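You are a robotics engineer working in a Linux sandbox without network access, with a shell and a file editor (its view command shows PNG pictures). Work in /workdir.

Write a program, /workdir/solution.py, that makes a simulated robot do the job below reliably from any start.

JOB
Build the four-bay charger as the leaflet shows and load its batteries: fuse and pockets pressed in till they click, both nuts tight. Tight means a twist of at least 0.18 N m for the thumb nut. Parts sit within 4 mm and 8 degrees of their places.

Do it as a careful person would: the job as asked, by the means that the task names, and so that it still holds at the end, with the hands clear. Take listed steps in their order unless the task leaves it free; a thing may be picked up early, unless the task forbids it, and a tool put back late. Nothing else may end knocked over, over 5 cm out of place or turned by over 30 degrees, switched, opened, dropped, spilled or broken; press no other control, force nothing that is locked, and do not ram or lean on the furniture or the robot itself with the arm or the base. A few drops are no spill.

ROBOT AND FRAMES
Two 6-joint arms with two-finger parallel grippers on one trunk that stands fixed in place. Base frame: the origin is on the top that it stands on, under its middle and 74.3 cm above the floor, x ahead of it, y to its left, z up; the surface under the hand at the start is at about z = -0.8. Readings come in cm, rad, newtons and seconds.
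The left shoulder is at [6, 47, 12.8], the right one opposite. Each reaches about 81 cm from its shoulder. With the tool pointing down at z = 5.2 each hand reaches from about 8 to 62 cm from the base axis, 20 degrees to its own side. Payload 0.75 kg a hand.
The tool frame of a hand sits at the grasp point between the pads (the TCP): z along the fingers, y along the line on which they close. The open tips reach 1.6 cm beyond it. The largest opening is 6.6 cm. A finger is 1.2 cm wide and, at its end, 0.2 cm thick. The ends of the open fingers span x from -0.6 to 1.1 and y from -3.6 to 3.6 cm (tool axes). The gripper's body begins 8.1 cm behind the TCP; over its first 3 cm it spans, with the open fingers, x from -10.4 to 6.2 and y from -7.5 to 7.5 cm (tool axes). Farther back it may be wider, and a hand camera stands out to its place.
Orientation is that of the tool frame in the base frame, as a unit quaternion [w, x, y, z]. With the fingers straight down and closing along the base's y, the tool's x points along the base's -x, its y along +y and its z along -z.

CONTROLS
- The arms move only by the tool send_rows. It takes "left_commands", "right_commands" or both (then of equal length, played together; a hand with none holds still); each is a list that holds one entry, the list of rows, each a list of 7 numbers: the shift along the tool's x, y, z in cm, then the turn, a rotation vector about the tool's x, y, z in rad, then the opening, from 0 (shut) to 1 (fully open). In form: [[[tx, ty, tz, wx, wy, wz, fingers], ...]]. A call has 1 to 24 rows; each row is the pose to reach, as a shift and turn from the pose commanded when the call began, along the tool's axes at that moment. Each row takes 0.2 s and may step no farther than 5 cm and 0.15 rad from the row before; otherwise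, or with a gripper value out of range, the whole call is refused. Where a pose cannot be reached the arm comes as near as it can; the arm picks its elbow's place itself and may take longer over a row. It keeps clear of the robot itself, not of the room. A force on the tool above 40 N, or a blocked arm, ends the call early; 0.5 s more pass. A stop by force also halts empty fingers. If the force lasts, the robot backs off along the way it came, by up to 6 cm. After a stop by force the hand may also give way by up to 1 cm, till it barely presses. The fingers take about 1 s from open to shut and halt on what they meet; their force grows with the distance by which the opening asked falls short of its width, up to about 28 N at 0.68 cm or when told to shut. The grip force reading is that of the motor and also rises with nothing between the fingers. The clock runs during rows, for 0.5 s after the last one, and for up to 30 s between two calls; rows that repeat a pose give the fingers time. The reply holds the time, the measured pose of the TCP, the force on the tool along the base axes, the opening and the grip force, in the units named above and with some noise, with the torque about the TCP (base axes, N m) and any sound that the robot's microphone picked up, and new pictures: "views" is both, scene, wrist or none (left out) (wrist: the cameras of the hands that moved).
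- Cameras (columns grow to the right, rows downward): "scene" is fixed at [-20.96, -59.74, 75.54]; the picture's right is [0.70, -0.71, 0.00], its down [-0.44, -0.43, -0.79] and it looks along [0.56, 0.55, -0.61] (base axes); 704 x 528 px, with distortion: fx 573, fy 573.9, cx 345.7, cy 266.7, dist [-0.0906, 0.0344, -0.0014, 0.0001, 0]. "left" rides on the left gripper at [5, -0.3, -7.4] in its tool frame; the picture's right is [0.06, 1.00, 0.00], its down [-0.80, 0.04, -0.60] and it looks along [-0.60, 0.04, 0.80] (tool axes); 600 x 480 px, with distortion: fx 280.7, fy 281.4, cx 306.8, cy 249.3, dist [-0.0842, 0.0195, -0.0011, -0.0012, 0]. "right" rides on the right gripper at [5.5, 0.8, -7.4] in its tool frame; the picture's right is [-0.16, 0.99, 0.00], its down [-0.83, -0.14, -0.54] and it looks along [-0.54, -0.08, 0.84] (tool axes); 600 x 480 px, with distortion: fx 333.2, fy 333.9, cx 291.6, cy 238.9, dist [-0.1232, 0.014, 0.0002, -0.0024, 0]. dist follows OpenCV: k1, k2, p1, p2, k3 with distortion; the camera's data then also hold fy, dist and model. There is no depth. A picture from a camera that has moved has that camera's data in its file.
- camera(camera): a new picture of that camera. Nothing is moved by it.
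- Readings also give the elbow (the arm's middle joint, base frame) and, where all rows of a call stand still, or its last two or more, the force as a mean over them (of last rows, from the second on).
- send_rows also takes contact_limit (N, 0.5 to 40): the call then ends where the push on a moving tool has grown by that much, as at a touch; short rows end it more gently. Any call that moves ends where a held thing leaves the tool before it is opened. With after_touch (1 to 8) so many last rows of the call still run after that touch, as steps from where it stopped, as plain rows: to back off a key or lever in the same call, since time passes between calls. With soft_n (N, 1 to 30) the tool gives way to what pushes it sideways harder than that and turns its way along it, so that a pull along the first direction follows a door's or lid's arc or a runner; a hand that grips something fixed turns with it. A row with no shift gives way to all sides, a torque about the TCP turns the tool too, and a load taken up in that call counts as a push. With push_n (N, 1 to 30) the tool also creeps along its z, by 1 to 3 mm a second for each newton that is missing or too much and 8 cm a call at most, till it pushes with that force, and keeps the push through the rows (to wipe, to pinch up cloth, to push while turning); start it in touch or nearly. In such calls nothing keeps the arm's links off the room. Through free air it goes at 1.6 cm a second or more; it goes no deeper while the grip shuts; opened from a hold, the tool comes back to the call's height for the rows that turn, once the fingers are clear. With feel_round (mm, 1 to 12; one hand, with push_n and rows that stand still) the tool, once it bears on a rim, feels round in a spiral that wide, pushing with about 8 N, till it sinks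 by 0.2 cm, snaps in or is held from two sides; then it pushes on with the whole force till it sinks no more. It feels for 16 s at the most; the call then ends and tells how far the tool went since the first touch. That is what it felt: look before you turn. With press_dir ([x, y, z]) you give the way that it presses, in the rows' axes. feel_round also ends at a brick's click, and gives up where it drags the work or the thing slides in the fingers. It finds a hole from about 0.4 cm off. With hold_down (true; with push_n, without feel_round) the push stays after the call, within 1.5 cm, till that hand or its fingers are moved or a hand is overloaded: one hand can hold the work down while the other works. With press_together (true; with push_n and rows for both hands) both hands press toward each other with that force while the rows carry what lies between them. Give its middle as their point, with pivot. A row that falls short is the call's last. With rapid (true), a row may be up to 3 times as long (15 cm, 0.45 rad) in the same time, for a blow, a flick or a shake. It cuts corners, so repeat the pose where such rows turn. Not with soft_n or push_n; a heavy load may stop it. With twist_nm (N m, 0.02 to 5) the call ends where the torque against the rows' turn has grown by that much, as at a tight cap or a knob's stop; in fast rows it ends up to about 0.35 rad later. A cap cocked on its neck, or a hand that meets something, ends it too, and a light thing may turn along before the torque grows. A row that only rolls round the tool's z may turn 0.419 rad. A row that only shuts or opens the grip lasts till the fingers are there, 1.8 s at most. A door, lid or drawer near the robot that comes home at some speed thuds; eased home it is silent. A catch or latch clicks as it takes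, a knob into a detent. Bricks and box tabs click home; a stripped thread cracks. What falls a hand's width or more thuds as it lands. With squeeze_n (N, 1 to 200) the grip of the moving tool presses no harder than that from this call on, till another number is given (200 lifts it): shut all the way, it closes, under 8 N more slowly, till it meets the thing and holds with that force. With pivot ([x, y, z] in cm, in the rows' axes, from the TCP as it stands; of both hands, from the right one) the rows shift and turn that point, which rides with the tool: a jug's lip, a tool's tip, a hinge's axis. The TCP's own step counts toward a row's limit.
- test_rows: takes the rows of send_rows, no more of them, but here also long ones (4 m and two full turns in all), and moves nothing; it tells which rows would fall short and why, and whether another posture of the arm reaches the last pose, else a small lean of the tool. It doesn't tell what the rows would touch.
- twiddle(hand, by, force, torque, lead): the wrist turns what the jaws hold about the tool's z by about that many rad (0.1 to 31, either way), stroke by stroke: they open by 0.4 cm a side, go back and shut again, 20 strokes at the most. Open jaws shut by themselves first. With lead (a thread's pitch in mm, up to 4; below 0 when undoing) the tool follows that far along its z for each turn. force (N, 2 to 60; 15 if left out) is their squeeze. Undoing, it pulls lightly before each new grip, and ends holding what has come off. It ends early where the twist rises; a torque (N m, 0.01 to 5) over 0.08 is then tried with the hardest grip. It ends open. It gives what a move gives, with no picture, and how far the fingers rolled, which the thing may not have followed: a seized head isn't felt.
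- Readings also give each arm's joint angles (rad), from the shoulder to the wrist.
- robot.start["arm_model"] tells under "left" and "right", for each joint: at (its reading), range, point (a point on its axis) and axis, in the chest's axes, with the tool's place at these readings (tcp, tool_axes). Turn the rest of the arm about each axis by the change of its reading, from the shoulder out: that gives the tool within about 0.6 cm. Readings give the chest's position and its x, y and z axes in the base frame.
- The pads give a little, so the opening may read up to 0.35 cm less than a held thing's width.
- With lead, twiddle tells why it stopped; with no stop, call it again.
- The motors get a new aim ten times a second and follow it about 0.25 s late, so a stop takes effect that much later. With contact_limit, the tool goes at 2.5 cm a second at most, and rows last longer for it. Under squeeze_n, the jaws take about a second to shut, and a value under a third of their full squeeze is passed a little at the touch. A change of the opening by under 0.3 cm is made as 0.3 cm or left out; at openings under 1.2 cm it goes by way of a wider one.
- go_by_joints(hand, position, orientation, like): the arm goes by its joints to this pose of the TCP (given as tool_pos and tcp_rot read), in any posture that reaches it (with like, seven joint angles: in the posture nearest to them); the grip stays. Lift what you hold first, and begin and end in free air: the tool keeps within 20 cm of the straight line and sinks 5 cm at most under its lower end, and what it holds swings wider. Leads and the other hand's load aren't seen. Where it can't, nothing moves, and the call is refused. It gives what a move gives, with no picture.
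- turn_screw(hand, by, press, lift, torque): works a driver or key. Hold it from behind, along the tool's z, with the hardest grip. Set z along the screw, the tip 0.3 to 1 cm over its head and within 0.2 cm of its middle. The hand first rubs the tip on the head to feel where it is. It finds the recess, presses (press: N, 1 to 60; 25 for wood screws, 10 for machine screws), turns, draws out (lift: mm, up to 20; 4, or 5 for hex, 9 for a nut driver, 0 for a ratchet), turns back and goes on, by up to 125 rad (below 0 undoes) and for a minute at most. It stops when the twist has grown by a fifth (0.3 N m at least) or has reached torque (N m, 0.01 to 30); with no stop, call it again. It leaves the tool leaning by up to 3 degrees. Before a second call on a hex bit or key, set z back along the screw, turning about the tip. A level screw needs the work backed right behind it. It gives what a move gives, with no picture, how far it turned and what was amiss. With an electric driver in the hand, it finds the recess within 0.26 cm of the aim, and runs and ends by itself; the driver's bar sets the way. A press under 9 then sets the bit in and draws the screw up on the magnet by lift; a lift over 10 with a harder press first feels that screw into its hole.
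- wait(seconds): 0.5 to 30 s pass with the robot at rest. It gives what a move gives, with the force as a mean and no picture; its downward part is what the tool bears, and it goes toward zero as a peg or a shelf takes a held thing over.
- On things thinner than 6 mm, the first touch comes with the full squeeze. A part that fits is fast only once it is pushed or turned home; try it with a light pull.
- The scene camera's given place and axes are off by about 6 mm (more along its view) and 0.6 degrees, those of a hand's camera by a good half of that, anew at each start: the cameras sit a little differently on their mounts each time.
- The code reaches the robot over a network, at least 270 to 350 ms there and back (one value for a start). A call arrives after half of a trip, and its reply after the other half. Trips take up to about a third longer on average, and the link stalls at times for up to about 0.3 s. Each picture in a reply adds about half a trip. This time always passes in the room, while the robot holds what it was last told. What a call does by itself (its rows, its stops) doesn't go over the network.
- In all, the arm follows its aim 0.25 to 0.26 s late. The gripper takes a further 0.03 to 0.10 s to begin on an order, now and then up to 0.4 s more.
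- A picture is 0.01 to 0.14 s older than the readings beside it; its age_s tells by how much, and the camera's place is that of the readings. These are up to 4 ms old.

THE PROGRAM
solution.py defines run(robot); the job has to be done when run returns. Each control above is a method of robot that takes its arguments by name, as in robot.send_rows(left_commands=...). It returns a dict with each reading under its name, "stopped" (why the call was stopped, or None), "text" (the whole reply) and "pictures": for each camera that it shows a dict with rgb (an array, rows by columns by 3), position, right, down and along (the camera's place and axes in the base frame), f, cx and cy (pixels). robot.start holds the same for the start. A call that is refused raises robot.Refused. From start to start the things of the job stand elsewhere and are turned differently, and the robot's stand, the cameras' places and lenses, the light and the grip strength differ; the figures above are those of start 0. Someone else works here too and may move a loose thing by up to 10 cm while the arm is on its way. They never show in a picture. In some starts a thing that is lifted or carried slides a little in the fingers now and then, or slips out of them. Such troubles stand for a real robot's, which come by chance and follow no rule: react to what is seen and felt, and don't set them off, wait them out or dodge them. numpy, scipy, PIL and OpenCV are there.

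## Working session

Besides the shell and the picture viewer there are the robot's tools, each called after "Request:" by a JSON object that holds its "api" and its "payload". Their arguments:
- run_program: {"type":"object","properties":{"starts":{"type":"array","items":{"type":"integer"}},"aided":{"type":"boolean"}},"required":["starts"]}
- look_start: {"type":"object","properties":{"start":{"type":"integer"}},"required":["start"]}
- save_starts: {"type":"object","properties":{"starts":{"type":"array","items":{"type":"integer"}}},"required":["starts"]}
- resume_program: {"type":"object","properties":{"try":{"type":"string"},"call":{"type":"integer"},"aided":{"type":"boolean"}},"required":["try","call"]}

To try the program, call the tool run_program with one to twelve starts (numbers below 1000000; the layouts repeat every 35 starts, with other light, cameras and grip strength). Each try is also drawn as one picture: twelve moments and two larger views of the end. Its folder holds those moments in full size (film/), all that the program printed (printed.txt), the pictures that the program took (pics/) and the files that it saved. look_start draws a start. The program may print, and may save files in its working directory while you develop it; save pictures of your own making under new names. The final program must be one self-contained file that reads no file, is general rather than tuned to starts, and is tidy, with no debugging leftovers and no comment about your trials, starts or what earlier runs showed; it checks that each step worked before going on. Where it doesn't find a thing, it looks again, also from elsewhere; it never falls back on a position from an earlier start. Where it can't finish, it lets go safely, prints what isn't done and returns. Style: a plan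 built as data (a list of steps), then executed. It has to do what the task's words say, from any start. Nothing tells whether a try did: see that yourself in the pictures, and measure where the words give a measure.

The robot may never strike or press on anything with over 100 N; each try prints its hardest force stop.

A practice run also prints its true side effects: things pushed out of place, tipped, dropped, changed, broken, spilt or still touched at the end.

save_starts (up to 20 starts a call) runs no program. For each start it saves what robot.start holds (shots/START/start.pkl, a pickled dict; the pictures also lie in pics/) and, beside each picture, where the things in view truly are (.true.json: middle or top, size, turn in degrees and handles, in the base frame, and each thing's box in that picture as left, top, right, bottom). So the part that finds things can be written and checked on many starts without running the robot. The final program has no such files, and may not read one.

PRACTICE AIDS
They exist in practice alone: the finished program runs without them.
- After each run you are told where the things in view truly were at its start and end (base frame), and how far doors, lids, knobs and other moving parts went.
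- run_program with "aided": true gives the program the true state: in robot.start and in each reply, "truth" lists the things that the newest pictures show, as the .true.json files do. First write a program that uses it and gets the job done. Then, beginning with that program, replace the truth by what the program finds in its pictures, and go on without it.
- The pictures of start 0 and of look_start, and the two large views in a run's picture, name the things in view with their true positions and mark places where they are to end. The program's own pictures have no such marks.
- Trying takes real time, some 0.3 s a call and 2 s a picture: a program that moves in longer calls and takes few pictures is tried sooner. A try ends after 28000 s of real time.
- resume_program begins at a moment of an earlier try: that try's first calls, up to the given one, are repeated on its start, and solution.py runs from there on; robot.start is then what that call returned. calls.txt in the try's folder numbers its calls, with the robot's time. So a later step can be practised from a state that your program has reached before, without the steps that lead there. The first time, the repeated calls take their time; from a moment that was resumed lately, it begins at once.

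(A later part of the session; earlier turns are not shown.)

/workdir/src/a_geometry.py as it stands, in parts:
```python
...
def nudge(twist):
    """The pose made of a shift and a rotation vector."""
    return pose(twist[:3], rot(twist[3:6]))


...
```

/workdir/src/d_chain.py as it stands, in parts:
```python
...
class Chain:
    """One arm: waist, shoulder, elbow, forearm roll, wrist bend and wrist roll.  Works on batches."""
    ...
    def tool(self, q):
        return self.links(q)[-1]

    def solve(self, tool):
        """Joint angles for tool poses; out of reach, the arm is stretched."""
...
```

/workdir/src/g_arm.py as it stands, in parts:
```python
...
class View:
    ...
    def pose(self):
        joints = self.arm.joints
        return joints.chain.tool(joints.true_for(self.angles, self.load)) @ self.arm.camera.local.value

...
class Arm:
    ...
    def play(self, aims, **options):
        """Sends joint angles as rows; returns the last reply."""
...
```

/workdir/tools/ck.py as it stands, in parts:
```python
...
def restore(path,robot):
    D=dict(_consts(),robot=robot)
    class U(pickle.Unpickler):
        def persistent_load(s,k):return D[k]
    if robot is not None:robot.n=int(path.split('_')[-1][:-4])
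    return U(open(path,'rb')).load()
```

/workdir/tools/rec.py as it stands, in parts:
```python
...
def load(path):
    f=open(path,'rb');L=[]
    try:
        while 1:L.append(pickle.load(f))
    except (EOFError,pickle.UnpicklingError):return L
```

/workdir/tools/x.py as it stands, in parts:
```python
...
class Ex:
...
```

```bash
cd /workdir && cat src/k_grips.py src/l_survey.py tools/dev.py tools/ck.py tools/x.py tools/t_plan.py; cat solution.py
```

```text
# --------------------------------------------------------------------------
# Choosing grips, and places to set a thing down for a new grip
# --------------------------------------------------------------------------

PINCH = np.array([0.28, 0.0, 1.35])    # the point between the fingertips, in the tool's frame
BACK_OFF = 5.0                         # cm along the fingers from where a thing is looked at to its grip

# Where the fingertips may pinch: point, closing axis, width, and how unwelcome that grip is.
PINCH_SITES = {
    CARD: [((0, 0, 2.8), X, 0.8, 0), ((0, 0, 3.3), X, 0.8, 0.4), ((0, 0, 0.6), Y, 4.6, 3)],
    SUPPLY: [((x, 0, 2.1), Y, 4.0, abs(x) / 2) for x in (-1.5, 0, 1.5)] + [((0, 0, 1.7), Z, 3.4, 1)],
    FAN: [((0, 0, 2.8), Y, 4.0, 0), ((0, 0, 3.1), X, 1.2, 0.5), ((0, 0, 2.0), Z, 4.0, 1)],
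    CAPACITOR: [((0, 0, 2.5), rot(Z * k * math.pi / 6) @ X, 2.0, 0) for k in range(6)],
    FUSE: [((0, y, 2.4), X, 0.84, abs(y)) for y in (-0.6, 0, 0.6)]
    + [((x, y, 1.69), Z, 3.38, 0) for x in (-0.15, 0.15) for y in (-0.5, 0.5)]
    + [((x, 0, 2.4), Y, 2.9, 0) for x in (-0.15, 0.15)],
    COVER: [((0, 0, 6.2), Y, 1.23, 0)],
    NUT: [((0, 0, 1.0), rot(Z * k * math.pi / 6) @ X, 2.33, 0) for k in range(6)],
    POCKET: [((x, 0, 2.2), Y, 2.27, abs(x) / 2) for x in (-1.6, -0.8, 0, 0.8, 1.6)]
    + [((x, 0, 1.715), Z, 3.43, abs(x) / 8) for x in (-2.0, -1.0, 0, 1.0, 2.0)],
    PACK: [((0, 0, 5.7), Y, 1.46, 0), ((0, 0, 5.0), X, 5.9, 4)],
}


@dataclass
class Move:
    """One carry: the arm, the tool's pose in the thing's frame, the width held, and where the thing goes."""
    arm: Arm
    grip: np.ndarray
    width: float
    target: np.ndarray
    cost: float
    final: bool = False


class Grips:
    """All the grips on a kind of thing."""

    def __init__(self, kind, size, arm):
        own, found = Clutter([boxes_at(np.eye(4), kind.middles * size, kind.halves * size)]), []
        for point, axis, width, cost in PINCH_SITES[kind]:
            start = X if abs(axis[2]) > 0.9 else -Z
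            for closing, pitch in itertools.product((axis, -axis), np.arange(0, 360, 7.5) * DEG):
                along = rot(axis * pitch) @ start
                grip = pose(np.array(point) * size, np.stack([np.cross(closing, along), closing, along], 1))
                found.append((grip @ pose(-PINCH), width * size, cost))
        clear = [own.gaps(placed_balls(grip, arm.hand_balls(width + 0.8))).min() > 0.1 for grip, width, _ in found]
        self.poses, self.widths, self.costs = (np.array(column)[clear] for column in zip(*found))


def stances(kind):
    """The poses, for size 1, in which a thing stands on a floor, each with the slope at which it would tip."""
    found = []
    for turn in [0 * X] if kind is COVER else [0 * X, QUARTER * X, -QUARTER * X, QUARTER * Y, -QUARTER * Y, math.pi * X]:
        corners = (kind.model.corners - kind.model.middle) @ rot(turn).T
        height = -corners[:, 2].min()
        sole = corners[corners[:, 2] < 0.05 - height, :2]
        found.append((pose(height * Z, rot(turn)) @ pose(-kind.model.middle),
                      min(sole.max(0).min(), -sole.min(0).max()) / height))
    return found


class Planner:
    """Finds the next carry that brings a thing toward its seat."""

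    def __init__(self, world, thing, shunned=()):
        self.world, self.thing, self.arms = world, thing, world.rig.arms
        self.grips = Grips(thing.kind, world.belief.size, self.arms[0])
        self.clutter = world.clutter(but=thing)
        self.taking = self.costs(thing.pose[None], 3.0)[:, 0] + self.grips.costs
        for move in shunned:
            self.taking[self.arms.index(move.arm)] += 1.5 * (np.abs(self.grips.poses - move.grip).max((1, 2)) < 0.3)

    def costs(self, places, lift, wanted=None):
        """How awkward each grip is for each arm (arm x place x grip); infinite where it cannot be done."""
        tools = places[:, None] @ self.grips.poses
        tilts = np.arccos(np.clip(-tools[..., 2, 2], -1, 1))
        costs = np.full((2, *tilts.shape), np.inf)
        for number, arm in enumerate(self.arms):
            place, grip = np.nonzero((tilts < 72 * DEG) & (True if wanted is None else np.isfinite(wanted[number])))
            at = tools[place, grip]
            angles = arm.chain.solve(np.array([at, at @ pose(-BACK_OFF * Z), shifted(at, lift * Z)]))
            room = arm.chain.room(angles - arm.joints.offset.value).min(0)
            swing = np.abs(angles - angles[0]).max((0, 2))
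            for width in np.unique(self.grips.widths):
                some = np.flatnonzero((room > 0.08) & (swing < 0.6) & (np.abs(angles[0, :, 3]) < 2.0)
                                      & (self.grips.widths[grip] == width))
                hand = arm.hand_balls(min(width + 0.9, FULL_OPENING))
                balls = np.concatenate([placed_balls(at[some], hand), arm.limb_balls(angles[0, some])], 1)
                spare = ((self.clutter.gaps(balls) + 0.05) / (0.12 + 0.25 * balls[..., 3])).min(1)
                some, spare = some[spare > 1], spare[spare > 1]
                clear = (arm.gaps(angles[1:, some], self.clutter, width + 0.9, loaded=False) > 0.3).all(0)
                some, spare = some[clear], spare[clear]
                costs[number, place[some], grip[some]] = (
                    (tilts[place[some], grip[some]] / (45 * DEG)) ** 2 + 1.5 / np.minimum(spare, 2.4)
                    + 0.1 / np.minimum(room[some], 0.4) + swing[some] + 0.2 * angles[0, some, 3] ** 2
                    + (norm(at[some, :3, 3] - arm.chain.shoulder) / 70) ** 4)
        return costs

    def move(self, totals, places, final=False):
        arm, place, grip = np.unravel_index(np.argmin(totals), totals.shape)
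        return Move(self.arms[arm], self.grips.poses[grip], self.grips.widths[grip], places[place],
                    totals[arm, place, grip], final)

    def stopovers(self, count):
        """Random poses in which the thing stands on a free part of the bench, and how unwelcome they are."""
        kind, size, random = self.thing.kind, self.world.belief.size, self.world.rig.random
        steady = [(pose(where[:3, 3] * size, where[:3, :3]), slope) for where, slope in stances(kind) if slope > 0.16]
        chosen = random.integers(len(steady), size=8 * count)
        floors = np.tile(pose(self.world.floor * Z), (len(chosen), 1, 1))
        floors[:, :2, 3] = random.uniform((8, -36), (52, 50), (len(chosen), 2))
        floors[:, :3, :3] = spins(2, random.uniform(0, 2 * math.pi, len(chosen)))
        places, slopes = floors @ np.array([steady[k][0] for k in chosen]), np.array([steady[k][1] for k in chosen])
        beside = Clutter([self.clutter.boxes], terrain=self.clutter.terrain)
        free = beside.gaps(placed_balls(places, np.pad(kind.shell * size, ((0, 0), (0, 1))))).min(1) > 2.5
        return places[free][:count], 0.3 / slopes[free][:count]

    def plan(self, seat, lift):
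        """The first carry of the best way to the seat; failing that, a carry to a more open place."""
        seats = seat @ np.array(self.thing.kind.twins)
        seating = 1.5 * self.costs(seats, lift)
        best = self.move(self.taking[:, None] + seating, seats, final=True)
        if best.cost < 9:
            return best
        places, wobbles = self.stopovers(900)
        onward = seating.min(1) + self.grips.costs
        setting = self.taking[:, None] + self.costs(places, 3.0, self.taking) + wobbles[:, None]
        useful = np.isfinite(setting).any((0, 2))
        places, setting = places[useful], setting[:, useful]
        if useful.any():
            remaining = (onward[:, None] + self.costs(places, 3.0, onward)).min((0, 2))
            if not np.isfinite(remaining).any():
                remaining = 20 + norm(places[:, :2, 3] - (25, 0)) / 5 + self.world.rig.random.random(len(places))
            best = min(best, self.move(setting + remaining[:, None], places), key=lambda move: move.cost)
        if not np.isfinite(best.cost) or not np.isfinite(onward).any():
            raise Trouble(f"no grip brings the {self.thing.kind.name} to its seat")
        return best


# --------------------------------------------------------------------------
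# Looking round the bench
# --------------------------------------------------------------------------

class Lookout:
    """Moves the hand cameras about to find things."""

    def __init__(self, world):
        self.world, self.rig = world, world.rig

    def park(self, arm):
        home = np.array([-0.1 * np.sign(arm.chain.shoulder[1]), -0.5, 1.8, 0, 1.5, 0])
        if stride(arm.joints.true, home) > 6:
            arm.travel(home, self.world.clutter(arm, arm.held))

    def go(self, arm, angles):
        self.park(self.rig.other(arm))
        arm.travel(angles, self.world.clutter(arm, arm.held))

    def tour(self, arm, points, distances, count):
        """Views of the points from several sides."""
        self.park(self.rig.other(arm))
        arm.opening, views = FULL_OPENING, []
        window = Window(arm, arm.fingers_seen(FULL_OPENING))
        for angles in covering_views(arm, window, points, distances, self.world.clutter(arm), count):
            try:
                self.go(arm, angles)
                views.append(arm.look())
            except Trouble as trouble:
                print(f"One view is left out: {trouble}.")
        return views

    def sweep(self, count):
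        """Views of the whole bench."""
        views = []
        for arm in self.rig.arms:
            side = np.sign(arm.chain.shoulder[1])
            points = [(x, y * side, 2.0) for x in range(-2, 66, 4) for y in range(-6, 62, 4) if x > 15 or y < 37]
            views += self.tour(arm, np.array(points), (25, 40), count)
        return views

    def survey(self):
        """Calibrates the arms on the chassis, finds the parts and maps what else stands about."""
        world, belief = self.world, self.rig.belief
        views = self.sweep(14)
        world.spot_chassis(views)
        for arm in self.rig.arms[::-1]:
            views += self.tour(arm, world.chassis.body.points(CHASSIS.middles), (22, 40), 5)
        unknown = belief.covariance.copy()
        world.calibrate(views)
        belief.covariance = 0.3 * unknown
        world.calibrate(views)
        for kinds in ([COVER, CARD_RACK, PACK_RACK], [PACK, CARD], [HOLDER, SUPPLY, FAN, CAPACITOR, FUSE, POCKET, NUT]):
            world.search([USUAL_RESTS[kind] for kind in kinds], views, BENCH)
        world.map_terrain(views)


import glob,os,sys,pickle,time,json
sys.path.insert(0,'/workdir/tools')
for _f in sorted(glob.glob('/workdir/src/*.py')):
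    exec(compile(open(_f).read(),_f,'exec'),globals())
from mont import mont
np.set_printoptions(linewidth=200,suppress=True,precision=2)
def overlay(pic,bodies,others=(),zoom=2,crop=True,size=None):
    O=[Outline(pic,b,[x for x in bodies if x is not b]+list(others),1500) for b in bodies]
    P=np.concatenate([o.pixel for o in O]+[np.zeros((0,2))])
    lo,hi=np.zeros(2,int),pic.extent
    if crop and len(P):
        lo=np.maximum(P.min(0)-18,0).astype(int);hi=np.minimum(P.max(0)+18,pic.extent).astype(int)
    if size: zoom=min(size/(hi-lo).max(),8)
    im=pic.raw[lo[1]:hi[1],lo[0]:hi[0],::-1]
    im=(255*(im/255.)**0.7).astype(np.uint8)
    im=cv2.resize(im,None,fx=zoom,fy=zoom,interpolation=cv2.INTER_CUBIC)
    for o in O:
        for p,c in zip(o.pixel,o.clear):
            q=((p-lo+.5)*zoom-.5)
            cv2.circle(im,(int(q[0]*16),int(q[1]*16)),10 if zoom>2.5 else 2,(0,0,255) if c else (0,255,0),-1,cv2.LINE_AA,4)
    return im
def bundle(builder,P,free,views,rounds=4,cov=None,prior=0.15,verbose=True):
    """views: list of dict(pic,body,others[,guess,cov]); refines shape parameters P"""
    P0=dict(P)
    for r in range(rounds):
        M=Model(builder(P))
        D=[]
        for k in free:
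            Q=dict(P);Q[k]+=1e-3
            D.append((np.concatenate([s.corners for s in builder(Q)])-M.corners)*1e3)
        D=np.array(D)
        H=np.eye(len(free))/prior**2;g=np.array([P0[k]-P[k] for k in free])/prior**2;ms=[]
        w=[2.5,1.8,1.2,1.0,.8,.8,.8,.8][r]
        for v in views:
            b=v.get('guess',v['body']);b=Body(M,b.pose,b.size);C=v.get('cov',cov)
            f=fit(v['pic'],b,C,v.get('others',()));v['body']=f.body;v['match']=f.match;ms.append(f.match)
            o=Outline(v['pic'],f.body,v.get('others',()),1200)
            if len(o)<8: continue
            off,st=o.peaks(v['pic'],5);sup=st*np.exp(-.5*(off/w)**2);bi=sup.argmax(1);rows=np.arange(len(o))
            W=sup[rows,bi]*o.worth/(0.35+0.1*np.bincount(o.edge)[o.edge]);res=off[rows,bi]
            e=M.edge_ends[o.edge]
            dP=D[:,e[:,0]]*(1-o.share[:,None])+D[:,e[:,1]]*o.share[:,None]
            Jp=np.einsum('knj,nj->nk',dP,o.pull[:,:3])*f.body.size
            J=o.pull;Ci=np.linalg.inv(C+1e-10*np.eye(7));A=np.linalg.inv((J.T*W)@J+Ci);B=(Jp.T*W)@J
            d=np.r_[between(f.body.pose,b.pose),b.size-f.body.size]
            H+=(Jp.T*W)@Jp-B@A@B.T;g+=Jp.T@(W*res)-B@A@(J.T@(W*res)+Ci@d)
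        d=np.linalg.solve(H,g)
        for k,x in zip(free,d):P[k]+=x
        if verbose:print('round',r,'match %.3f'%np.mean(ms),'step %.3f'%np.abs(d).max())
    sd=np.sqrt(np.diag(np.linalg.inv(H)))
    print(', '.join('%s=%.3f(%d)'%(k,P[k],round(s*1000)) for k,s in zip(free,sd)))
    return P
"""dev only: checkpoints of the program's state"""
from dev import *
import dev,io
from rec import Rec
def _consts():
    G=vars(dev);D={k:v for k,v in G.items() if isinstance(v,Kind)}
    D.update({'step%d'%i:s for i,s in enumerate(G.get('PLAN',[]))});return D
def save(obj,robot,tag):
    ids={id(v):k for k,v in _consts().items()};ids[id(robot)]='robot'
    class P(pickle.Pickler):
        def persistent_id(s,o):return ids.get(id(o))
    with open(f'ck_{tag}_{robot.n}.pkl','wb') as f:P(f).dump(obj)
def restore(path,robot):
    D=dict(_consts(),robot=robot)
    class U(pickle.Unpickler):
        def persistent_load(s,k):return D[k]
    if robot is not None:robot.n=int(path.split('_')[-1][:-4])
    return U(open(path,'rb')).load()
"""dev only: experiment helpers"""
from ck import *
class Ex:
    def __init__(s,robot,path):
        s.robot=Rec(robot);s.L=restore('/workdir/runs/'+path,s.robot);s.W=s.L.world;s.rig=s.L.rig;s.B=s.rig.belief;s.ims=[]
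    def see(s,a,*ts,keep=True):
        v=a.look();o='  see'
        for t in ts:
            r0=t.frame.local.value;r=s.W.sight(v,t,.4)
            o+=' %s %s %s'%(t.kind.name,r and (round(r.match,2),r.points,round(r.strain,1)),f(between(r0,t.frame.local.value)))
        print(o)
        if keep:s.ims.append(overlay(v.picture,[t.body.seen_from(a.camera.pose) for t in ts],v.fingers,1,False))
    def gl(s,a,T,pace=1.,quiet=False,**k):
        o=a.glide(T,pace,**k)
        if not quiet:print('  glide',f(between(T,a.tool.pose)),a.force,o['stopped'] or '',extra(o))
    def pick(s,t,m,up=3):
        a=m.arm;a.opening=min(m.width+2,6.6);s.L.go(a,a.angles_for(t.pose@m.grip@pose(-5*Z)));s.see(a,t)
        s.gl(a,t.pose@m.grip@pose(-2.5*Z),quiet=1);s.gl(a,t.pose@m.grip,.5)
        o=a.set_opening(0);print('shut',a.width,round(m.width,2),extra(o))
        t.frame.attach(a.tool);a.held=t;t.frame.loosen(spread(.15,3),a.tool.pose@pose(PINCH))
        s.gl(a,shifted(a.tool.pose,up*Z),.5,quiet=1);s.see(a,t)
    def done(s):mont(s.ims,'/workdir/tmp/a.png',4,.7)
def f(d):return np.r_[d[:3]*10,d[3:]/DEG].round(1)
def extra(o):return ' / '.join(l for l in o['text'].split('\n') if not l.startswith(('left_','right_','chest','time','left joints','right joints')))
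from t_ter import *
def seats(W):
    s=W.belief.size;C=W.chassis.pose
    def S(xy,z):return C@pose(np.array([*xy,z])*s)
    top=PLATE+COVER_TOP
    return ([(CARD,S(p,PLATE),3) for p in CARD_SEATS]+[(SUPPLY,S(SUPPLY_SEAT,PLATE),3),(CAPACITOR,S(CAPACITOR_SEAT,PLATE),3),(FAN,S(FAN_SEAT,PLATE),3),(FUSE,S(FUSE_SEAT,PLATE),3),(COVER,S((0,0),PLATE),8.5)]
      +[(NUT,S(p,top),3.5) for p in STUDS]+[(POCKET,S(p,top-POCKET_FOOT),3) for p in BAYS]+[(PACK,S(p,top-POCKET_FOOT+POCKET_FLOOR),4) for p in BAYS])
if __name__=='__main__':
  for n in map(int,sys.argv[1:]):
    W,V,T=detected(n);W.map_terrain(V);out='';t0=time.time()
    for kind,S,lift in seats(W):
        c=[t for t in W.present(kind) if t.seat is None]
        if not c:continue
        t=c[0];out+=' |'+kind.name[:4]
        for k in range(4):
            try:m=Planner(W,t).plan(S,lift)
            except Trouble as e:out+=' FAIL';break
            tl=lambda P:angle((P@m.grip)[:3,2],-Z)/DEG
            out+=' %s%d>%d:%.0f'%(m.arm.side[0],tl(t.pose)+.5,tl(m.target)+.5,m.cost)
            t.frame.put(W.belief.table,m.target,spread(.1,1))
            if m.final:break
        t.frame.put(W.belief.table,S,spread(.1,1));t.seat=1
    print(n,'%.0fs'%(time.time()-t0),out)
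import os;os.environ['OMP_NUM_THREADS']='1'
import sys;sys.path.insert(0,'/workdir/tools')
from x import *
def run(robot):
    E=Ex(robot,'011_start16/ck_survey_93.pkl');W=E.W;B=E.B
    t=min(W.present(CARD),key=lambda t:t.pose[1,3]);local=pose(np.array([*CARD_SEATS[1],PLATE])*B.size)
    m=Planner(W,t).plan(W.chassis.pose@local,3);a=m.arm;local=inverse(W.chassis.pose)@m.target
    E.pick(t,m)
    goal=lambda h,dx=0,dy=0:shifted(W.chassis.pose@local,(dx,dy,h))@inverse(t.frame.local.value)
    part=lambda:f(between(W.chassis.pose@local,t.pose))
    E.L.go(a,a.angles_for(goal(3.5)));E.see(a,t,W.chassis)
    for i,(dx,dy) in enumerate([(0,0),(.25,0),(0,.25),(-.2,-.2),(0,0),(.25,0),(0,.25),(-.2,-.2)]):
        print('trial',dx,dy)
        for h in (2.4,1.5):a.glide(goal(h,dx,dy),.3);print('   ',part())
        a.glide(goal(.3,dx,dy),.3);print('   ',part(),a.force)
        t0=E.robot.last['time']
        if i<4:o=a.play([a.aim]*3,push_n=8,feel_round=4,press_dir=(-a.tool.pose[2,:3]).tolist())
        else:
            T=shifted(a.chain.tool(a.aim),-.3*Z);k=np.arange(23);r=.45*np.sin(math.pi*(k+1)/24)
            o=a.play(list(a.chain.solve(np.array([shifted(T,(r[j]*math.cos(1.25*j),r[j]*math.sin(1.25*j),0)) for j in k]+[T]))))
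        print('  feel',part(),a.force,round(o['time']-t0,1),o['stopped'],extra(o))
        W.chassis.frame.loosen(spread((.1,.1,0),(0,0,.5)));t.frame.loosen(spread(.05,1),a.tool.pose@pose(PINCH));E.see(a,t,W.chassis)
        E.gl(a,shifted(a.tool.pose,4.5*Z),1)
        if not a.aim_known:a.renew_aim()
    E.done()
```

View /workdir/start0/pics/000_scene.png

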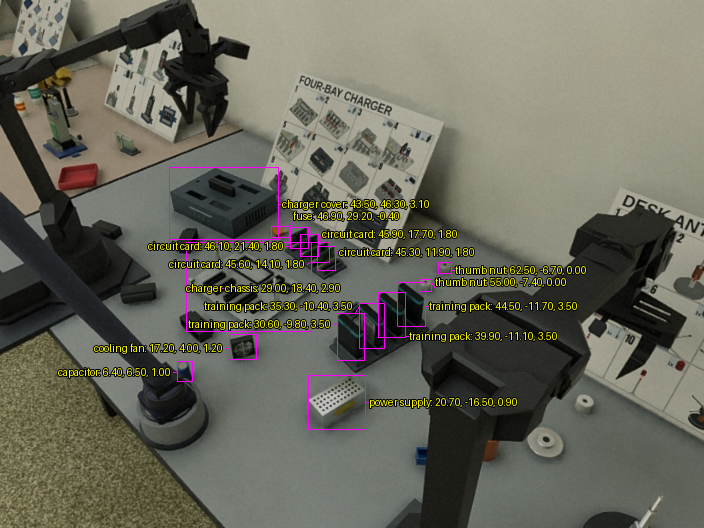

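```bash
cd /workdir && cat tools/rec.py tools/t_ter.py tools/fake.py tools/sv.py tools/t_servo.py tools/mont.py; cat runs/013_start16/printed.txt; ls runs/013_start16
```

```text
"""dev only: wraps the robot, records every call"""
import pickle,cv2,numpy as np,time
def pack(o):
    o=dict(o);P={}
    for k,p in o.get('pictures',{}).items():
        p=dict(p);p['rgb']=cv2.imencode('.png',np.ascontiguousarray(p['rgb']),[cv2.IMWRITE_PNG_COMPRESSION,1])[1];P[k]=p
    o['pictures']=P;return o
def unpack(o):
    o=dict(o);o['pictures']={k:dict(p,rgb=cv2.imdecode(p['rgb'],1)) for k,p in o.get('pictures',{}).items()};return o
class Rec:
    def __init__(s,r):
        s.r=r;s.start=r.start;s.Refused=r.Refused;s.f=open('rec.pkl','wb');s.n=0;s.last=r.start;s.put('start',{},r.start)
    def put(s,n,a,o): pickle.dump((n,a,pack(o) if isinstance(o,dict) else o),s.f);s.f.flush()
    def __getattr__(s,n):
        def f(**a):
            try:o=getattr(s.r,n)(**a)
            except s.Refused as e: s.put(n,a,str(e));raise
            s.n+=1;s.last=o;s.put(n,a,o);return o
        return f
def load(path):
    f=open(path,'rb');L=[]
    try:
        while 1:L.append(pickle.load(f))
    except (EOFError,pickle.UnpicklingError):return L
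from t_det import *
from t_top import untone
def detected(n):
    W,V,T=calibrated(n);f=f'/workdir/tmp/D{n}.pkl'
    if os.path.exists(f):
        for t,P in zip(W.things,pickle.load(open(f,'rb'))):
            if P is not None and t.kind is not CHASSIS:t.frame.put(W.belief.table,P,spread((0.25, 0.25, 0.1), (0.5, 0.5, 3)));t.found=True
    else:
        detect(W,V);pickle.dump([t.pose if t.found else None for t in W.things],open(f,'wb'));print(n,[t.kind.name for t in W.things if not t.found])
    return W,V,T
if __name__=='__main__':
  ims=[]
  for n in map(int,sys.argv[1:]):
    W,V,T=detected(n);t0=time.time()
    cells=np.stack(np.meshgrid(np.arange(-6,72.),np.arange(-80,70.),indexing='ij'),-1)
    H=carve(V,W.bodies(),cells,W.floor);print(time.time()-t0)
    im=cv2.applyColorMap((np.sqrt(H/30)*255).astype(np.uint8),cv2.COLORMAP_JET);im[H==0]=0
    ims.append(cv2.resize(im[::-1,::-1],None,fx=4,fy=4,interpolation=0))
    ims.append(np.ascontiguousarray(untone(top_view(V,[[-6,-80],[72,70]],W.floor+1,.25)[1]).transpose(1,0,2)[::-1,::-1]))
  mont(ims,'/workdir/tmp/a.png',2)
"""kinematic stand-in for the robot: catches coding errors before a real try"""
from dev import *
class Fake:
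    class Refused(Exception):pass
    def __init__(s,n):
        s.start=pickle.load(open(f'/workdir/shots/{n}/start.pkl','rb'));s.o=dict(s.start,stopped=None,text='')
        s.start['truth']=json.load(open(glob.glob(f'/workdir/shots/{n}/pics/*scene.true.json')[0]))['things']
        s.ch={k:Chain(s.start['arm_model'][k],np.array([0,0,12.8])) for k in('left','right')}
        s.T={k:c.tool(np.array(s.o[k+'_joint angles'])[Chain.MOVING]*c.signs) for k,c in s.ch.items()};s.rows=0;s.calls=0
    def set(s,k,T):
        s.T[k]=T;s.o[k+'_joint angles']=np.insert(s.ch[k].solve(T)*s.ch[k].signs,2,0);s.calls+=1;return dict(s.o,pictures={})
    def go_by_joints(s,hand,position,orientation,like=None): return s.set(hand,pose(position,Rotation.from_quat(np.roll(orientation,-1)).as_matrix()))
    def send_rows(s,**a):
        k='left' if 'left_commands' in a else 'right';R=a[k+'_commands'][0];P=[np.eye(4)]+[nudge(np.array(r)) for r in R];s.rows+=len(R)
        for p,q in zip(P,P[1:]):
            d=between(p,q);assert norm(d[:3])<5 and norm(d[3:])<.15,d
        s.o[k+'_grip_width']=R[-1][6]*6.6
        return s.set(k,s.T[k]@P[-1])
    def camera(s,camera): return dict(s.o)
if __name__=='__main__':
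    import runpy;os.chdir('/workdir/tmp');f=Fake(int(sys.argv[1]));runpy.run_path('/workdir/solution.py')['run'](f);print(f.calls,f.rows)
from dev import *
import rec
class Still:
    def __init__(s,st):s.start=st
def survey(n):
    L=rec.load(sorted(glob.glob(f'/workdir/runs/0[01][019]_start{n}/rec.pkl'))[0])
    rig=Rig(Still(rec.unpack(L[0][2])));V=[];T={}
    for name,a,o in L:
        if not isinstance(o,dict):continue
        for t in o.get('truth',[]):T[tuple(t['centre'])]=t
        if name=='camera' and a['camera']!='scene':
            arm=rig.arms[a['camera']=='right'];V.append(View(Picture(rec.unpack(o)['pictures'][arm.side]),arm,arm.joints.read,arm.width,0.))
        elif 'left_joint angles' in o:
            for arm in rig.arms:arm.read(o)
    return rig,V,list(T.values())
if __name__=='__main__':
  for n in map(int,sys.argv[1:]):
    rig,V,T=survey(n);c=[t for t in T if t['name']=='charger chassis'][0];t0=time.time()
    out=[]
    for v in V[:14]+V[19:33]:
        s,P=USUAL_RESTS[CHASSIS].candidates([v],BENCH,-.6,1.,1)[0]
        out.append((s,norm(P[:2,3]-c['centre'][:2]),(math.atan2(P[1,0],P[0,0])/DEG-c['yaw']+180)%360-180,v.arm.side[0]))
    out.sort(reverse=True);print(n,'%.1fs'%(time.time()-t0),' '.join('%s%.2f/%.0f/%.0f'%(o[3],*o[:3]) for o in out[:14]))
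from dev import *
import rec
L=rec.load(sys.argv[1]+'/rec.pkl');st=pickle.load(open('/workdir/shots/0/start.pkl','rb'))
ch={k:Chain(st['arm_model'][k],np.array(st['chest position'])) for k in('left','right')}
from ck import restore
class R:pass
S=restore(sys.argv[2],R());aim={a.side:ch[a.side].tool(a.aim) for a in S.rig.arms};last={};la={}
for n,a,o in L[1:]:
    if n!='send_rows':continue
    k='left' if 'left_commands' in a else 'right';rows=a[k+'_commands'][0];aim[k]=aim[k]@nudge(np.array(rows[-1]))
    q=np.array(o[k+'_joint angles'])[Chain.MOVING]*ch[k].signs;qa=ch[k].solve(aim[k]);g=Arm.GIVE*ch[k].torques(q,0)
    if k in last:print(k[0],len(rows),'daim',((qa-la[k])*1e3).round().astype(int),'dq',((q-last[k])*1e3).round().astype(int),'lead',((qa+g-q)*1e3).round().astype(int))
    last[k]=q;la[k]=qa
import sys,cv2,numpy as np
def mont(files,out,cols=2,scale=1.0):
    ims=[cv2.imread(f) if isinstance(f,str) else f for f in files]
    ims=[cv2.resize(i,None,fx=scale,fy=scale,interpolation=cv2.INTER_CUBIC if scale>1 else cv2.INTER_AREA) for i in ims]
    h=max(i.shape[0] for i in ims);w=max(i.shape[1] for i in ims)
    rows=(len(ims)+cols-1)//cols
    M=np.zeros((rows*h,cols*w,3),np.uint8)
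    for k,i in enumerate(ims):
        M[k//cols*h:k//cols*h+i.shape[0],k%cols*w:k%cols*w+i.shape[1]]=i
        if isinstance(files[k],str): cv2.putText(M,'/'.join(files[k].split('/')[-3:]).replace('/pics',''),(k%cols*w+3,k//cols*h+12),0,0.4,(0,255,255),1)
    cv2.imwrite(out,M)
if __name__=='__main__':
    mont(sys.argv[4:],sys.argv[1],int(sys.argv[2]),float(sys.argv[3]))
  see card (0.46, 258, 1.8) [-2.8  2.1 -0.3  0.  -0.3 -5.3]
  glide [-0.2 -0.3  0.   0.1  0.2 -0.1] [0.9 2.4 2.7]  
shut 0.73 0.83 
  see card (0.64, 424, 0.9) [ 1.2  1.2 -0.1 -0.6 -0.3  0.7]
  see card (0.6, 407, 1.3) [-0.1  0.  -0.   0.1  0.1 -0.2] chassis (0.67, 553, 3.1) [0.2 0.1 0.  0.  0.  0. ]
trial 0 0
    [ 1.1 -0.9 23.7 -0.1 -0.3 -0.3]
    [ 0.9 -0.7 15.7 -0.  -0.1 -0. ]
    [ 0.8  0.   7.1 -0.1 -0.   0.3] [0.5 1.9 9.2]
  feel [ 0.1  1.2 -0.9 -0.3  0.   0.2] [2.  6.5 6.3] 4.5 stopped in row 3 (right hand): it sank and bears again, or is held from two sides; the commanded pose is now the measured one the right tool went since the first touch: [-0.14, -0.04, -0.87] / stopped in row 3 (right hand): it sank and bears again, or is held from two sides; the commanded pose is now the measured one
  see card (0.55, 369, 1.0) [-0.   0.6 -0.1  0.9  0.4 -0.8] chassis (0.63, 569, 0.9) [ 0.6 -0.4  0.   0.   0.   0.1]
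  glide [-1.8  0.8  8.7 -0.8 -0.3  0.2] [ 0.7  0.7 -3.6]  
trial 0.25 0
    [ 0.9 -2.  21.3  0.2  0.3  0.1]
    [ 0.9 -3.  17.2 -0.2 -0.   0.1]
    [ 1.8 -4.2  9.5 -0.3 -0.8 -0.3] [ 1.3  4.9 12.1]
  feel [ 0.1 -0.4  5.4 -0.2 -0.5  2.9] [-5.4 -7.1 14.5] 17.1 None the right tool went since the first touch: [-0.37, -0.16, -0.37]
  see card (0.58, 387, 3.6) [-0.2 -2.3  0.9 -4.4  0.  -1.3] chassis (0.63, 579, 0.7) [ 0.5 -0.3  0.   0.   0.   0.3]
  glide [ 3.9  4.3 20.1 -1.3 -0.8 -0.8] [-0.7 -1.3 -3.4]  
trial 0 0.25
    [ 1.6 -0.2 27.2 -0.2 -0.3  0.2]
    [ 3.  -0.1 13.5  0.  -0.1 -0.1]
    [ 4.6 -1.7  9.4 -0.1 -0.6  0.1] [ 2.1  4.6 14.1]
  feel [ 0.3  0.8 -0.8 -1.  -1.6 -0.8] [2.2 5.8 5. ] 7.5 stopped in row 3 (right hand): it sank and bears again, or is held from two sides; the commanded pose is now the measured one the right tool went since the first touch: [-0.34, -0.51, -1.01] / stopped in row 3 (right hand): it sank and bears again, or is held from two sides; the commanded pose is now the measured one
  see card (0.6, 403, 1.4) [ 0.3  0.5  0.4  0.1 -0.5  1.4] chassis (0.6, 591, 1.2) [-0.  -0.3  0.   0.   0.   0.1]
  glide [-1.5  2.1  9.5 -0.9 -0.3 -0. ] [ 0.1  0.9 -4.9]  
trial -0.2 -0.2
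    [-1.1  2.8 27.9 -0.1 -0.6  0.2]
    [-2.   1.8 13.8 -0.1 -0.2 -0.1]
    [-1.   1.6  0.5 -0.1 -0.3 -0.1] [-2.2 -2.7  1.1]
  feel [-2.4  1.9 -1.8 -0.7 -1.2  1.2] [-1.8 -1.6 10.8] 17.6 None the right tool went since the first touch: [-0.16, -0.3, -0.09]
  see card (0.56, 402, 1.1) [ 0.1  0.4  0.5  1.1 -0.2 -0.4] chassis (0.61, 586, 1.8) [ 1.7 -0.6  0.   0.   0.   0.6]
  glide [-4.3  5.1 21.7 -2.6 -1.2 -0.3] [ 0.1 -2.  -3.2]  
trial 0 0
    [ 1.7 -1.3 27.8 -0.2 -0.4 -0. ]
    [ 2.5  0.2 17.8 -0.2 -0.7  0.1]
    [ 3.1  0.1  9.  -0.2 -0.8  0. ] [ 1.8  5.6 12.8]
  feel [ 4.9 -1.   7.9 -0.7 -1.1  0.2] [-0.5 -1.1 10.2] 5.6 None 
  see card (0.6, 422, 0.9) [-0.3  0.1  0.3  0.5  0.6  0.7] chassis (0.63, 585, 2.1) [ 1.6 -0.8  0.   0.   0.   0.7]
  glide [ 1.1  1.1  4.5 -0.2 -0.2  0. ] [ 0.8  2.5 -2.7]  
trial 0.25 0
    [ 1.2 -3.  23.6  0.  -0.3  0. ]
    [ 0.  -2.8 15.4 -0.2 -0.2  0.1]
    [ 2.7 -2.6  8.7 -0.2 -0.7 -0. ] [ 1.5  3.5 12.3]
  feel [ 2.5 -2.9  8.3 -0.3 -0.9  0.3] [-1.7 -5.7 10. ] 5.6 None 
  see card (0.55, 467, 0.9) [-0.2 -0.4  0.3 -0.7  0.5 -0.2] chassis (0.64, 565, 0.6) [ 0.5  0.1 -0.  -0.  -0.  -0.1]
  glide [-1.4  1.   6.6 -0.4 -0.3  0.2] [-0.2  1.1 -3.1]  
trial 0 0.25
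    [ 3.8 -0.9 28.1 -0.3 -0.3 -0. ]
    [ 3.3  0.9 15.4  0.  -0.4  0. ]
    [ 4.8 -0.7  9.1 -0.  -0.6  0.1] [ 0.8  3.5 12.6]
  feel [ 6.7 -2.3  8.3 -0.5 -1.2 -0.1] [-1.3  0.8 10.9] 5.6 None 
  see card (0.59, 428, 0.7) [ 0.3  0.2  0.3  0.4 -0.7  0.2] chassis (0.63, 573, 0.7) [ 0.1  0.1 -0.  -0.  -0.  -0. ]
  glide [-1.2  1.   5.3 -0.6 -0.4  0. ] [ 0.3  0.5 -3.4]  
trial -0.2 -0.2
    [-1.1  0.7 24.9 -0.2 -0.4 -0.1]
    [-0.7  1.6 18.5 -0.3 -0.6 -0. ]
    [ 0.   1.6  3.2 -0.3 -0.4  0.1] [1.1 1.7 2.9]
  feel [-0.3  1.3 -1.1 -0.4 -0.5 -0.1] [0.7 0.9 3.5] 5.6 None 
  see card (0.61, 367, 0.6) [-0.   0.4  0.1  0.7  0.  -0.1] chassis (0.62, 567, 0.8) [-0.1 -0.4  0.  -0.  -0.  -0. ]
  glide [-1.1  1.8  4.8 -0.5 -0.4  0.2] [ 0.4  2.  -3.5]  
calls.txt
film
film.png
pics
printed.txt
rec.pkl
solution.py
```

```bash
cd /workdir && cat > solution.py <<'EOF'
import os;os.environ['OMP_NUM_THREADS']='1'
import sys;sys.path.insert(0,'/workdir/tools')
from x import *
def run(robot):
    E=Ex(robot,'011_start16/ck_survey_93.pkl');W=E.W;B=E.B;R=np.random.default_rng(1)
    for a in E.rig.arms[::-1]:
        T=pose(W.chassis.pose[:3,3]+(0,0,14),rot(math.pi*Y));q=a.chain.solve(T);q[5]=0
        E.L.go(a,q);q0=a.aim.copy()
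        print(a.side,q0,E.robot.last[a.side+'_joint angles'],E.robot.last[a.side+'_tool_pos'])
        D=np.array([10,0,24,16,16,16])*1e-3
        for name,prof in dict(step=[1,1,0],ramp=[1,1,.75,.5,.25,0],slow=[1,1,.8,.6,.4,.3,.2,.1,0],big=[2,2,0],dith=[1,-.8,.64,-.5,.4,-.3,.2,-.1,0]).items():
            e=[];p=[]
            for i in range(12):
                aim=q0+R.uniform(-4e-3,4e-3,6)*(D>0)
                o=a.play([aim-k*D for k in prof]);e.append((a.joints.read-aim)*1e3);p.append((np.array(o[a.side+'_tool_pos'])-a.chain.tool(aim)[:3,3])@a.chain.tool(aim)[:3,:3]*10)
            e=np.array(e[1:]);p=np.array(p[1:]);print(name,'mean',e.mean(0).round(1),'sd',e.std(0).round(1),'mm',p.std(0).round(2))
EOF
python - <<'EOF'
import sys;sys.path.insert(0,'/workdir/tools')
import rec
L=rec.load('/workdir/runs/013_start16/rec.pkl')
o=L[3][2];print({k:v for k,v in o.items() if k!='pictures'})
EOF
```

```text
{'stopped': None, 'text': "time: 231.7\nleft_tool_pos: [32.36, 43.14, 31.53]\nleft_tcp_rot: [0.181, 0.053, 0.981, -0.046]\nleft_ft_force: [3.5, -0.3, 3.1]\nleft_wrist_torque: [-0.05, 0.03, 0.0]\nleft_grip_width: 6.6\nleft_grasp_force: 0.1\nleft_joint angles: [0.086, -0.51, 0.0, 1.803, 0.08, 1.482, -0.016]\nleft_elbow: [-3.4, 47.79, 41.9]\nright_tool_pos: [46.49, -15.0, 9.75]\nright_tcp_rot: [-0.025, 0.998, 0.052, 0.035]\nright_ft_force: [-6.2, -3.8, -0.9]\nright_wrist_torque: [-0.12, 0.16, -0.03]\nright_grip_width: 2.79\nright_grasp_force: 0.0\nright_joint angles: [0.668, 0.538, 0.0, 1.232, 0.002, 1.286, -2.578]\nright_elbow: [22.11, -34.3, 35.49]\nright joints allow a turn about the tool's z of: [5.585, -0.349]\nchest position: [0.0, 0.02, 12.77]\nchest axes: [[1.0, 0.0, 0.0], [0.0, 1.0, 0.0], [0.0, 0.0, 1.0]]", 'time': 231.7, 'left_tool_pos': [32.36, 43.14, 31.53], 'left_tcp_rot':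 [0.181, 0.053, 0.981, -0.046], 'left_ft_force': [3.5, -0.3, 3.1], 'left_wrist_torque': [-0.05, 0.03, 0.0], 'left_grip_width': 6.6, 'left_grasp_force': 0.1, 'left_joint angles': [0.086, -0.51, 0.0, 1.803, 0.08, 1.482, -0.016], 'left_elbow': [-3.4, 47.79, 41.9], 'right_tool_pos': [46.49, -15.0, 9.75], 'right_tcp_rot': [-0.025, 0.998, 0.052, 0.035], 'right_ft_force': [-6.2, -3.8, -0.9], 'right_wrist_torque': [-0.12, 0.16, -0.03], 'right_grip_width': 2.79, 'right_grasp_force': 0.0, 'right_joint angles': [0.668, 0.538, 0.0, 1.232, 0.002, 1.286, -2.578], 'right_elbow': [22.11, -34.3, 35.49], "right joints allow a turn about the tool's z of": [5.585, -0.349], 'chest position': [0.0, 0.02, 12.77], 'chest axes': [[1.0, 0.0, 0.0], [0.0, 1.0, 0.0], [0.0, 0.0, 1.0]]}
```

Request:
{"api": "resume_program", "payload": {"try": "011_start16", "call": 93}}

```text
start 16: the program ran to its end; ended at 486 s after 124 calls; force stops 0; side effects: none; picture: runs/014_start16/film.png
truly, at the start (base frame, cm): charger chassis middle [31.4, 1.1, 3.4], turned -95.0 degrees; power supply middle [13.4, -22.6, 1.3], turned 176.0 degrees; circuit card middle [46.4, -5.3, 2.2], turned 98.0 degrees; circuit card middle [46.4, -8.6, 2.2], turned 90.0 degrees; circuit card middle [47.2, -10.7, 2.2], turned 95.0 degrees; circuit card middle [47.5, -14.4, 2.2], turned 95.0 degrees; cooling fan middle [29.8, -33.9, 1.6], turned 114.0 degrees; capacitor middle [11.9, -14.1, 1.4], turned 17.0 degrees; charger cover middle [46.2, 27.6, 3.5], turned -89.0 degrees; training pack middle [36.0, -29.1, 4.0], turned 98.0 degrees; training pack middle [40.8, -28.5, 4.0], turned 98.0 degrees; training pack middle [45.5, -27.8, 4.0], turned 98.0 degrees; training pack middle [50.2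, -27.2, 4.0], turned 98.0 degrees; fuse middle [27.1, -17.4, 0.0], turned -165.0 degrees; thumb nut middle [45.6, 6.8, 0.4], turned 158.0 degrees; thumb nut middle [29.3, -29.3, 0.4], turned 137.0 degrees
truly, at the end (base frame, cm): charger chassis middle [31.4, 1.1, 3.4], turned -95.0 degrees; power supply middle [13.4, -22.6, 1.3], turned 176.0 degrees; circuit card middle [46.4, -5.3, 2.2], turned 98.0 degrees; circuit card middle [46.4, -8.6, 2.2], turned 90.0 degrees; circuit card middle [47.2, -10.7, 2.2], turned 95.0 degrees; circuit card middle [47.5, -14.4, 2.2], turned 95.0 degrees; cooling fan middle [29.8, -33.9, 1.6], turned 114.0 degrees; capacitor middle [11.9, -14.1, 1.4], turned 17.0 degrees; charger cover middle [46.2, 27.6, 3.5], turned -89.0 degrees; training pack middle [36.0, -29.1, 4.0], turned 98.0 degrees; training pack middle [40.8, -28.5, 4.0], turned 98.0 degrees; training pack middle [45.5, -27.8, 4.0], turned 98.0 degrees; training pack middle [50.2, -27.2, 4.0], turned 98.0 degrees; fuse middle [27.1, -17.4, 0.0], turned -165.0 degrees; thumb nut middle [45.6, 6.8, 0.4], turned 158.0 degrees; thumb nut middle [29.3, -29.3, 0.4], turned 137.0 degrees
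right [ 1.05  0.7   0.74  0.09  1.68 -0.09] [1.045, 0.723, 0.0, 0.738, 0.091, 1.684, -0.084] [31.54, 0.68, 14.79]
step mean [-1.8 18.1 -3.2 -2.6  0.2 -4.5] sd [1.  0.  5.1 1.8 3.2 2.8] mm [0.49 0.23 1.61]
ramp mean [-2.7 18.1 -1.5 -2.  -1.6 -4.9] sd [1.1 0.  1.7 1.2 1.9 1.8] mm [0.24 0.41 0.53]
slow mean [-2.4 18.1  2.5 -0.8 -1.2 -4.7] sd [1.6 0.  3.4 1.3 2.9 2.4] mm [0.61 0.59 0.99]
big mean [ 0.2 18.7 -1.3 -3.6 -4.2 -5.5] sd [0.9 0.5 8.7 1.2 5.9 1.5] mm [0.44 0.58 2.52]
dith mean [-0.  19.1  2.  -0.2  3.7 -0.1] sd [0.8 0.  5.  1.4 5.4 1.8] mm [0.31 0.6  1.57]
left [-1.05  0.59  0.96 -0.08  1.55  0.02] [1.04, 0.595, 0.0, 0.981, 0.077, 1.545, -0.021] [31.1, 1.2, 14.23]
step mean [-3.1 12.4  3.1 -2.3 -3.3 -0.6] sd [1.6 0.6 4.3 1.9 2.9 2.2] mm [0.53 0.61 1.12]
ramp mean [-2.2 12.9  2.  -2.3 -1.1 -1.2] sd [1.2 0.8 3.5 2.4 3.  2.2] mm [0.7  0.44 1.15]
slow mean [-2.4 14.2  3.9 -1.4 -2.9 -2.1] sd [0.8 0.8 2.2 1.5 3.1 1.9] mm [0.56 0.36 0.58]
big mean [ 0.  14.5  2.8 -3.2 -4.9 -1.3] sd [1.2 0.  4.9 1.6 3.7 2.5] mm [0.46 0.58 1.4 ]
dith mean [ 1.  14.5  6.  -1.2  3.1  3. ] sd [0.6 0.  3.6 1.1 3.7 1.4] mm [0.5  0.44 1.04]
```

```bash
cd /workdir && cat > tools/t_s2.py <<'EOF'
from ck import *
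import rec
L=rec.load(sys.argv[1]+'/rec.pkl')
class R:pass
S=restore(sys.argv[2],R());A={a.side:a for a in S.rig.arms};aim={k:a.chain.tool(a.aim) for k,a in A.items()};out=[]
for n,a,o in L[1:]:
    if n!='send_rows':print(n);continue
    k='left' if 'left_commands' in a else 'right';rows=a[k+'_commands'][0];aim[k]=aim[k]@nudge(np.array(rows[-1]));c=A[k].chain
    q=np.array(o[k+'_joint angles'])[Chain.MOVING]*c.signs;out.append((k,len(rows),c.solve(aim[k]),q,o['time']))
for i in range(int(sys.argv[3]),int(sys.argv[4])):
    k,n,qa,q,t=out[i];q0=out[int(sys.argv[3])][2]
    print(k[0],n,'%.1f'%(t-out[i-1][4]),((qa-q0)*1e3).round().astype(int),((q-q0)*1e3).round().astype(int),((q-qa)*1e3).round().astype(int))
EOF
cd tools; python t_s2.py ../runs/014_start16 ../runs/011_start16/ck_survey_93.pkl 1 62
```

```text
r 20 4.9 [0 0 0 0 0 0] [-2 18 -2 -2  7  2] [-2 18 -2 -2  7  2]
r 3 1.5 [ 0  0 -3  4 -2 -1] [  0  18 -12  -2   2  -7] [  0  18 -10  -6   4  -6]
r 3 1.4 [ 3  0  0 -4  2  0] [ 0 18 -5 -4  4 -7] [-3 18 -6  0  2 -7]
r 3 1.4 [-1  0 -2  0 -3 -1] [ -3  18   2  -4 -10  -1] [-2 18  3 -4 -7  0]
r 3 1.5 [-2  0  2 -2  0  4] [-5 18  9 -2 -3 -5] [-3 18  7  0 -3 -9]
r 3 1.5 [ 4  0  0 -2 -3  4] [ 0 18 -5 -2  0 -5] [-4 18 -6  0  3 -9]
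r 3 1.4 [0 0 1 2 1 3] [-2 18 -3  0  2 -1] [-2 18 -4 -2  1 -4]
r 3 1.5 [-4  0  0 -4  1  3] [-5 18 -2 -7  0 -3] [-1 18 -2 -4 -1 -6]
r 3 1.4 [1 0 3 0 0 2] [-2 18 -5 -6  2  0] [-3 18 -8 -6  2 -2]
r 3 1.4 [-3  0  1  2 -2  2] [-3 18  0 -2 -1 -3] [ 0 18 -2 -4  2 -5]
r 3 1.4 [-2  0  3  3  3  0] [-3 18  4  0  0 -3] [ 0 18  1 -3 -3 -3]
r 3 1.5 [-2  0  1  2  3 -2] [-3 18 -2  0  4 -3] [-1 18 -4 -2  1 -1]
r 3 1.4 [-2  0  2  4 -3  0] [ -5  18 -10   1   2  -5] [ -3  18 -13  -3   5  -5]
r 6 2.1 [ 3  0  1 -4  1  3] [ 0 18  0 -7 -3  0] [-3 18 -1 -3 -4 -3]
r 6 2.0 [ 3  0  1 -2  2 -2] [-2 18  0 -2  2 -8] [-5 18 -2  0  0 -6]
r 6 2.1 [ 3  0  3 -3 -1 -1] [-2 18  0 -4  0 -7] [-5 18 -3 -1  1 -5]
r 6 2.0 [ 2  0 -1 -4 -2 -1] [ 0 18  0 -7 -7 -8] [-1 18  0 -3 -5 -7]
r 6 2.1 [-3  0 -1  2  1 -1] [-5 18  0  0 -1 -8] [-2 18  0 -2 -2 -7]
r 6 2.0 [ 3  0  2 -1  0 -2] [ 0 18  2 -4 -3 -8] [-3 18 -1 -3 -3 -5]
r 6 2.2 [ 4  0 -2 -3 -2  2] [ 2 18 -5 -7 -3 -5] [-2 18 -4 -4 -1 -7]
r 6 2.0 [ 2  0 -1 -1  1  0] [-2 18 -3 -2 -1 -5] [-3 18 -2 -1 -2 -4]
r 6 2.1 [ 1  0  2 -1  0 -1] [-2 18  2 -4 -3 -3] [-3 18  0 -3 -3 -2]
r 6 2.0 [-3  0 -2 -1 -1  1] [-5 18 -3 -4  0 -3] [-2 18 -2 -3  2 -3]
r 6 2.1 [4 0 2 2 1 3] [ 0 18  4  0 -3 -1] [-4 18  1 -2 -4 -4]
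r 6 2.1 [ 2  0 -3  0 -2 -3] [ 0 18 -7  0 -3 -5] [-1 18 -4  0 -1 -2]
r 9 2.6 [ 0  0 -2  2  0 -3] [-3 18  0  1 -3 -7] [-3 18  1 -1 -3 -4]
r 9 2.8 [ 4  0 -2  3 -3  2] [ 4 18  0  0  0  2] [ 0 18  1 -3  3  0]
r 9 2.6 [-2  0 -2  3 -1  4] [-7 18  0  3 -5 -3] [-4 18  2  0 -4 -7]
r 9 2.6 [ 1  0  0 -2 -1  4] [-3 18  2 -2 -7  0] [-4 18  1 -1 -6 -3]
r 9 2.7 [-2  0  2 -1  1 -1] [-3 18  7 -2  0 -7] [-1 18  4 -1 -1 -6]
r 9 2.7 [-1  0 -4  0  4 -2] [-3 18  4  1 -1 -5] [-2 18  7  1 -5 -3]
r 9 2.6 [ 2  0 -2  3 -4 -2] [ -2  18   7   3  -7 -10] [-4 18  9  0 -3 -8]
r 9 2.6 [4 0 3 1 2 1] [ 2 18  7 -2  2 -5] [-2 18  4 -3  0 -6]
r 9 2.7 [-1  0 -4  0 -1  0] [-5 18 -7  0 -1 -7] [-4 18 -4  0  0 -7]
r 9 2.7 [-3  0  0 -1  2  1] [-3 18  0 -2  5 -5] [ 0 18 -1 -1  3 -6]
r 9 2.7 [ 3  0  1 -2  2 -2] [ 0 18  2 -4  0 -7] [-3 18  1 -2 -2 -5]
r 9 2.6 [-3  0  0  2  0  1] [-7 18  4  3  2 -1] [-4 18  3  1  2 -2]
r 3 1.4 [-4  0  1  1 -3  4] [-3 18 -9 -6 -1  2] [  1  18 -11  -7   2  -1]
r 3 1.5 [-3  0 -3  2 -2 -3] [-3 18 -9  0 -5 -8] [ 0 18 -7 -2 -3 -5]
r 3 1.5 [-4  0 -2  0  0  4] [ -3  18 -10  -6   2  -1] [ 1 18 -8 -6  2 -4]
r 3 1.6 [ 4  0  1  3  4 -4] [  2  19  14   0  -8 -12] [ -2  19  12  -3 -11  -8]
r 3 1.4 [-3  0 -3  1 -2 -2] [ -3  19   9  -4 -15 -10] [  0  19  12  -5 -13  -8]
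r 3 1.4 [-2  0  2  1  1 -4] [ -3  19  -2  -2  -3 -10] [-1 19 -4 -3 -4 -6]
r 3 1.7 [-1  0 -3 -1 -4 -3] [  0  18   2  -4 -12  -8] [ 1 18  4 -3 -8 -4]
r 3 1.4 [-2  0  0  3 -1 -4] [-2 18 -3  0 -5 -8] [ 0 18 -3 -3 -3 -4]
r 3 1.4 [ 3  0 -3  4  2 -1] [  4  19 -16   1   5  -5] [  1  19 -13  -3   3  -4]
r 3 1.5 [-3  0 -1  3 -1 -3] [ -3  19   7   0 -12 -10] [  0  19   8  -3 -11  -6]
r 3 1.4 [ 3  0 -3 -3  0 -3] [  4  19  -5  -7  -3 -10] [ 1 19 -2 -4 -3 -7]
r 3 1.4 [ 1  0 -4  2  2  3] [  2  19 -16  -2   7  -1] [  1  19 -13  -5   5  -4]
r 9 2.7 [ 1  0 -3 -4 -3  4] [ 2 19  7 -4 -8  4] [ 1 19  9  0 -4  0]
r 9 2.6 [ 1  0 -1  2 -3 -3] [ 2 19  7  0 -3 -1] [ 1 19  8 -2  1  2]
r 9 2.6 [-2  0  0  0 -1  1] [-3 19 10  0 -5  2] [-1 19  9  0 -4  2]
r 9 2.7 [ 4  0  3 -4 -1  0] [ 4 19  4 -2  5 -1] [ 0 19  1  1  6 -1]
r 9 2.6 [ 1  0 -1  4  1  1] [ 2 19 -3  3 11 -1] [ 1 19 -3 -1 10 -2]
r 9 2.6 [-3  0 -2 -3  4 -4] [-3 19 -2  0 11 -3] [ 1 19  0  3  7  1]
r 9 2.7 [-1  0  1 -4 -3 -3] [-2 19  0 -6  5 -3] [-1 19 -2 -2  9  1]
r 9 2.7 [-2  0  2 -2 -2  3] [-3 19  9 -2 -3  2] [-1 19  6  0 -1  0]
r 9 2.6 [ 2  0  2  3 -3  1] [ 2 19 -2  3  9  4] [ 0 19 -5  0 12  3]
r 9 2.7 [-2  0  0  0  0  0] [-2 19  4  1  2 -1] [ 1 19  4  1  2 -1]
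r 9 2.6 [-2  0 -2  3  0 -2] [-3 19  7  3 -5 -5] [-1 19  8  0 -5 -3]
r 9 2.7 [-3  0 -1  1  0 -4] [-3 19 -5  0  5 -5] [ 0 19 -4 -1  5 -1]
```

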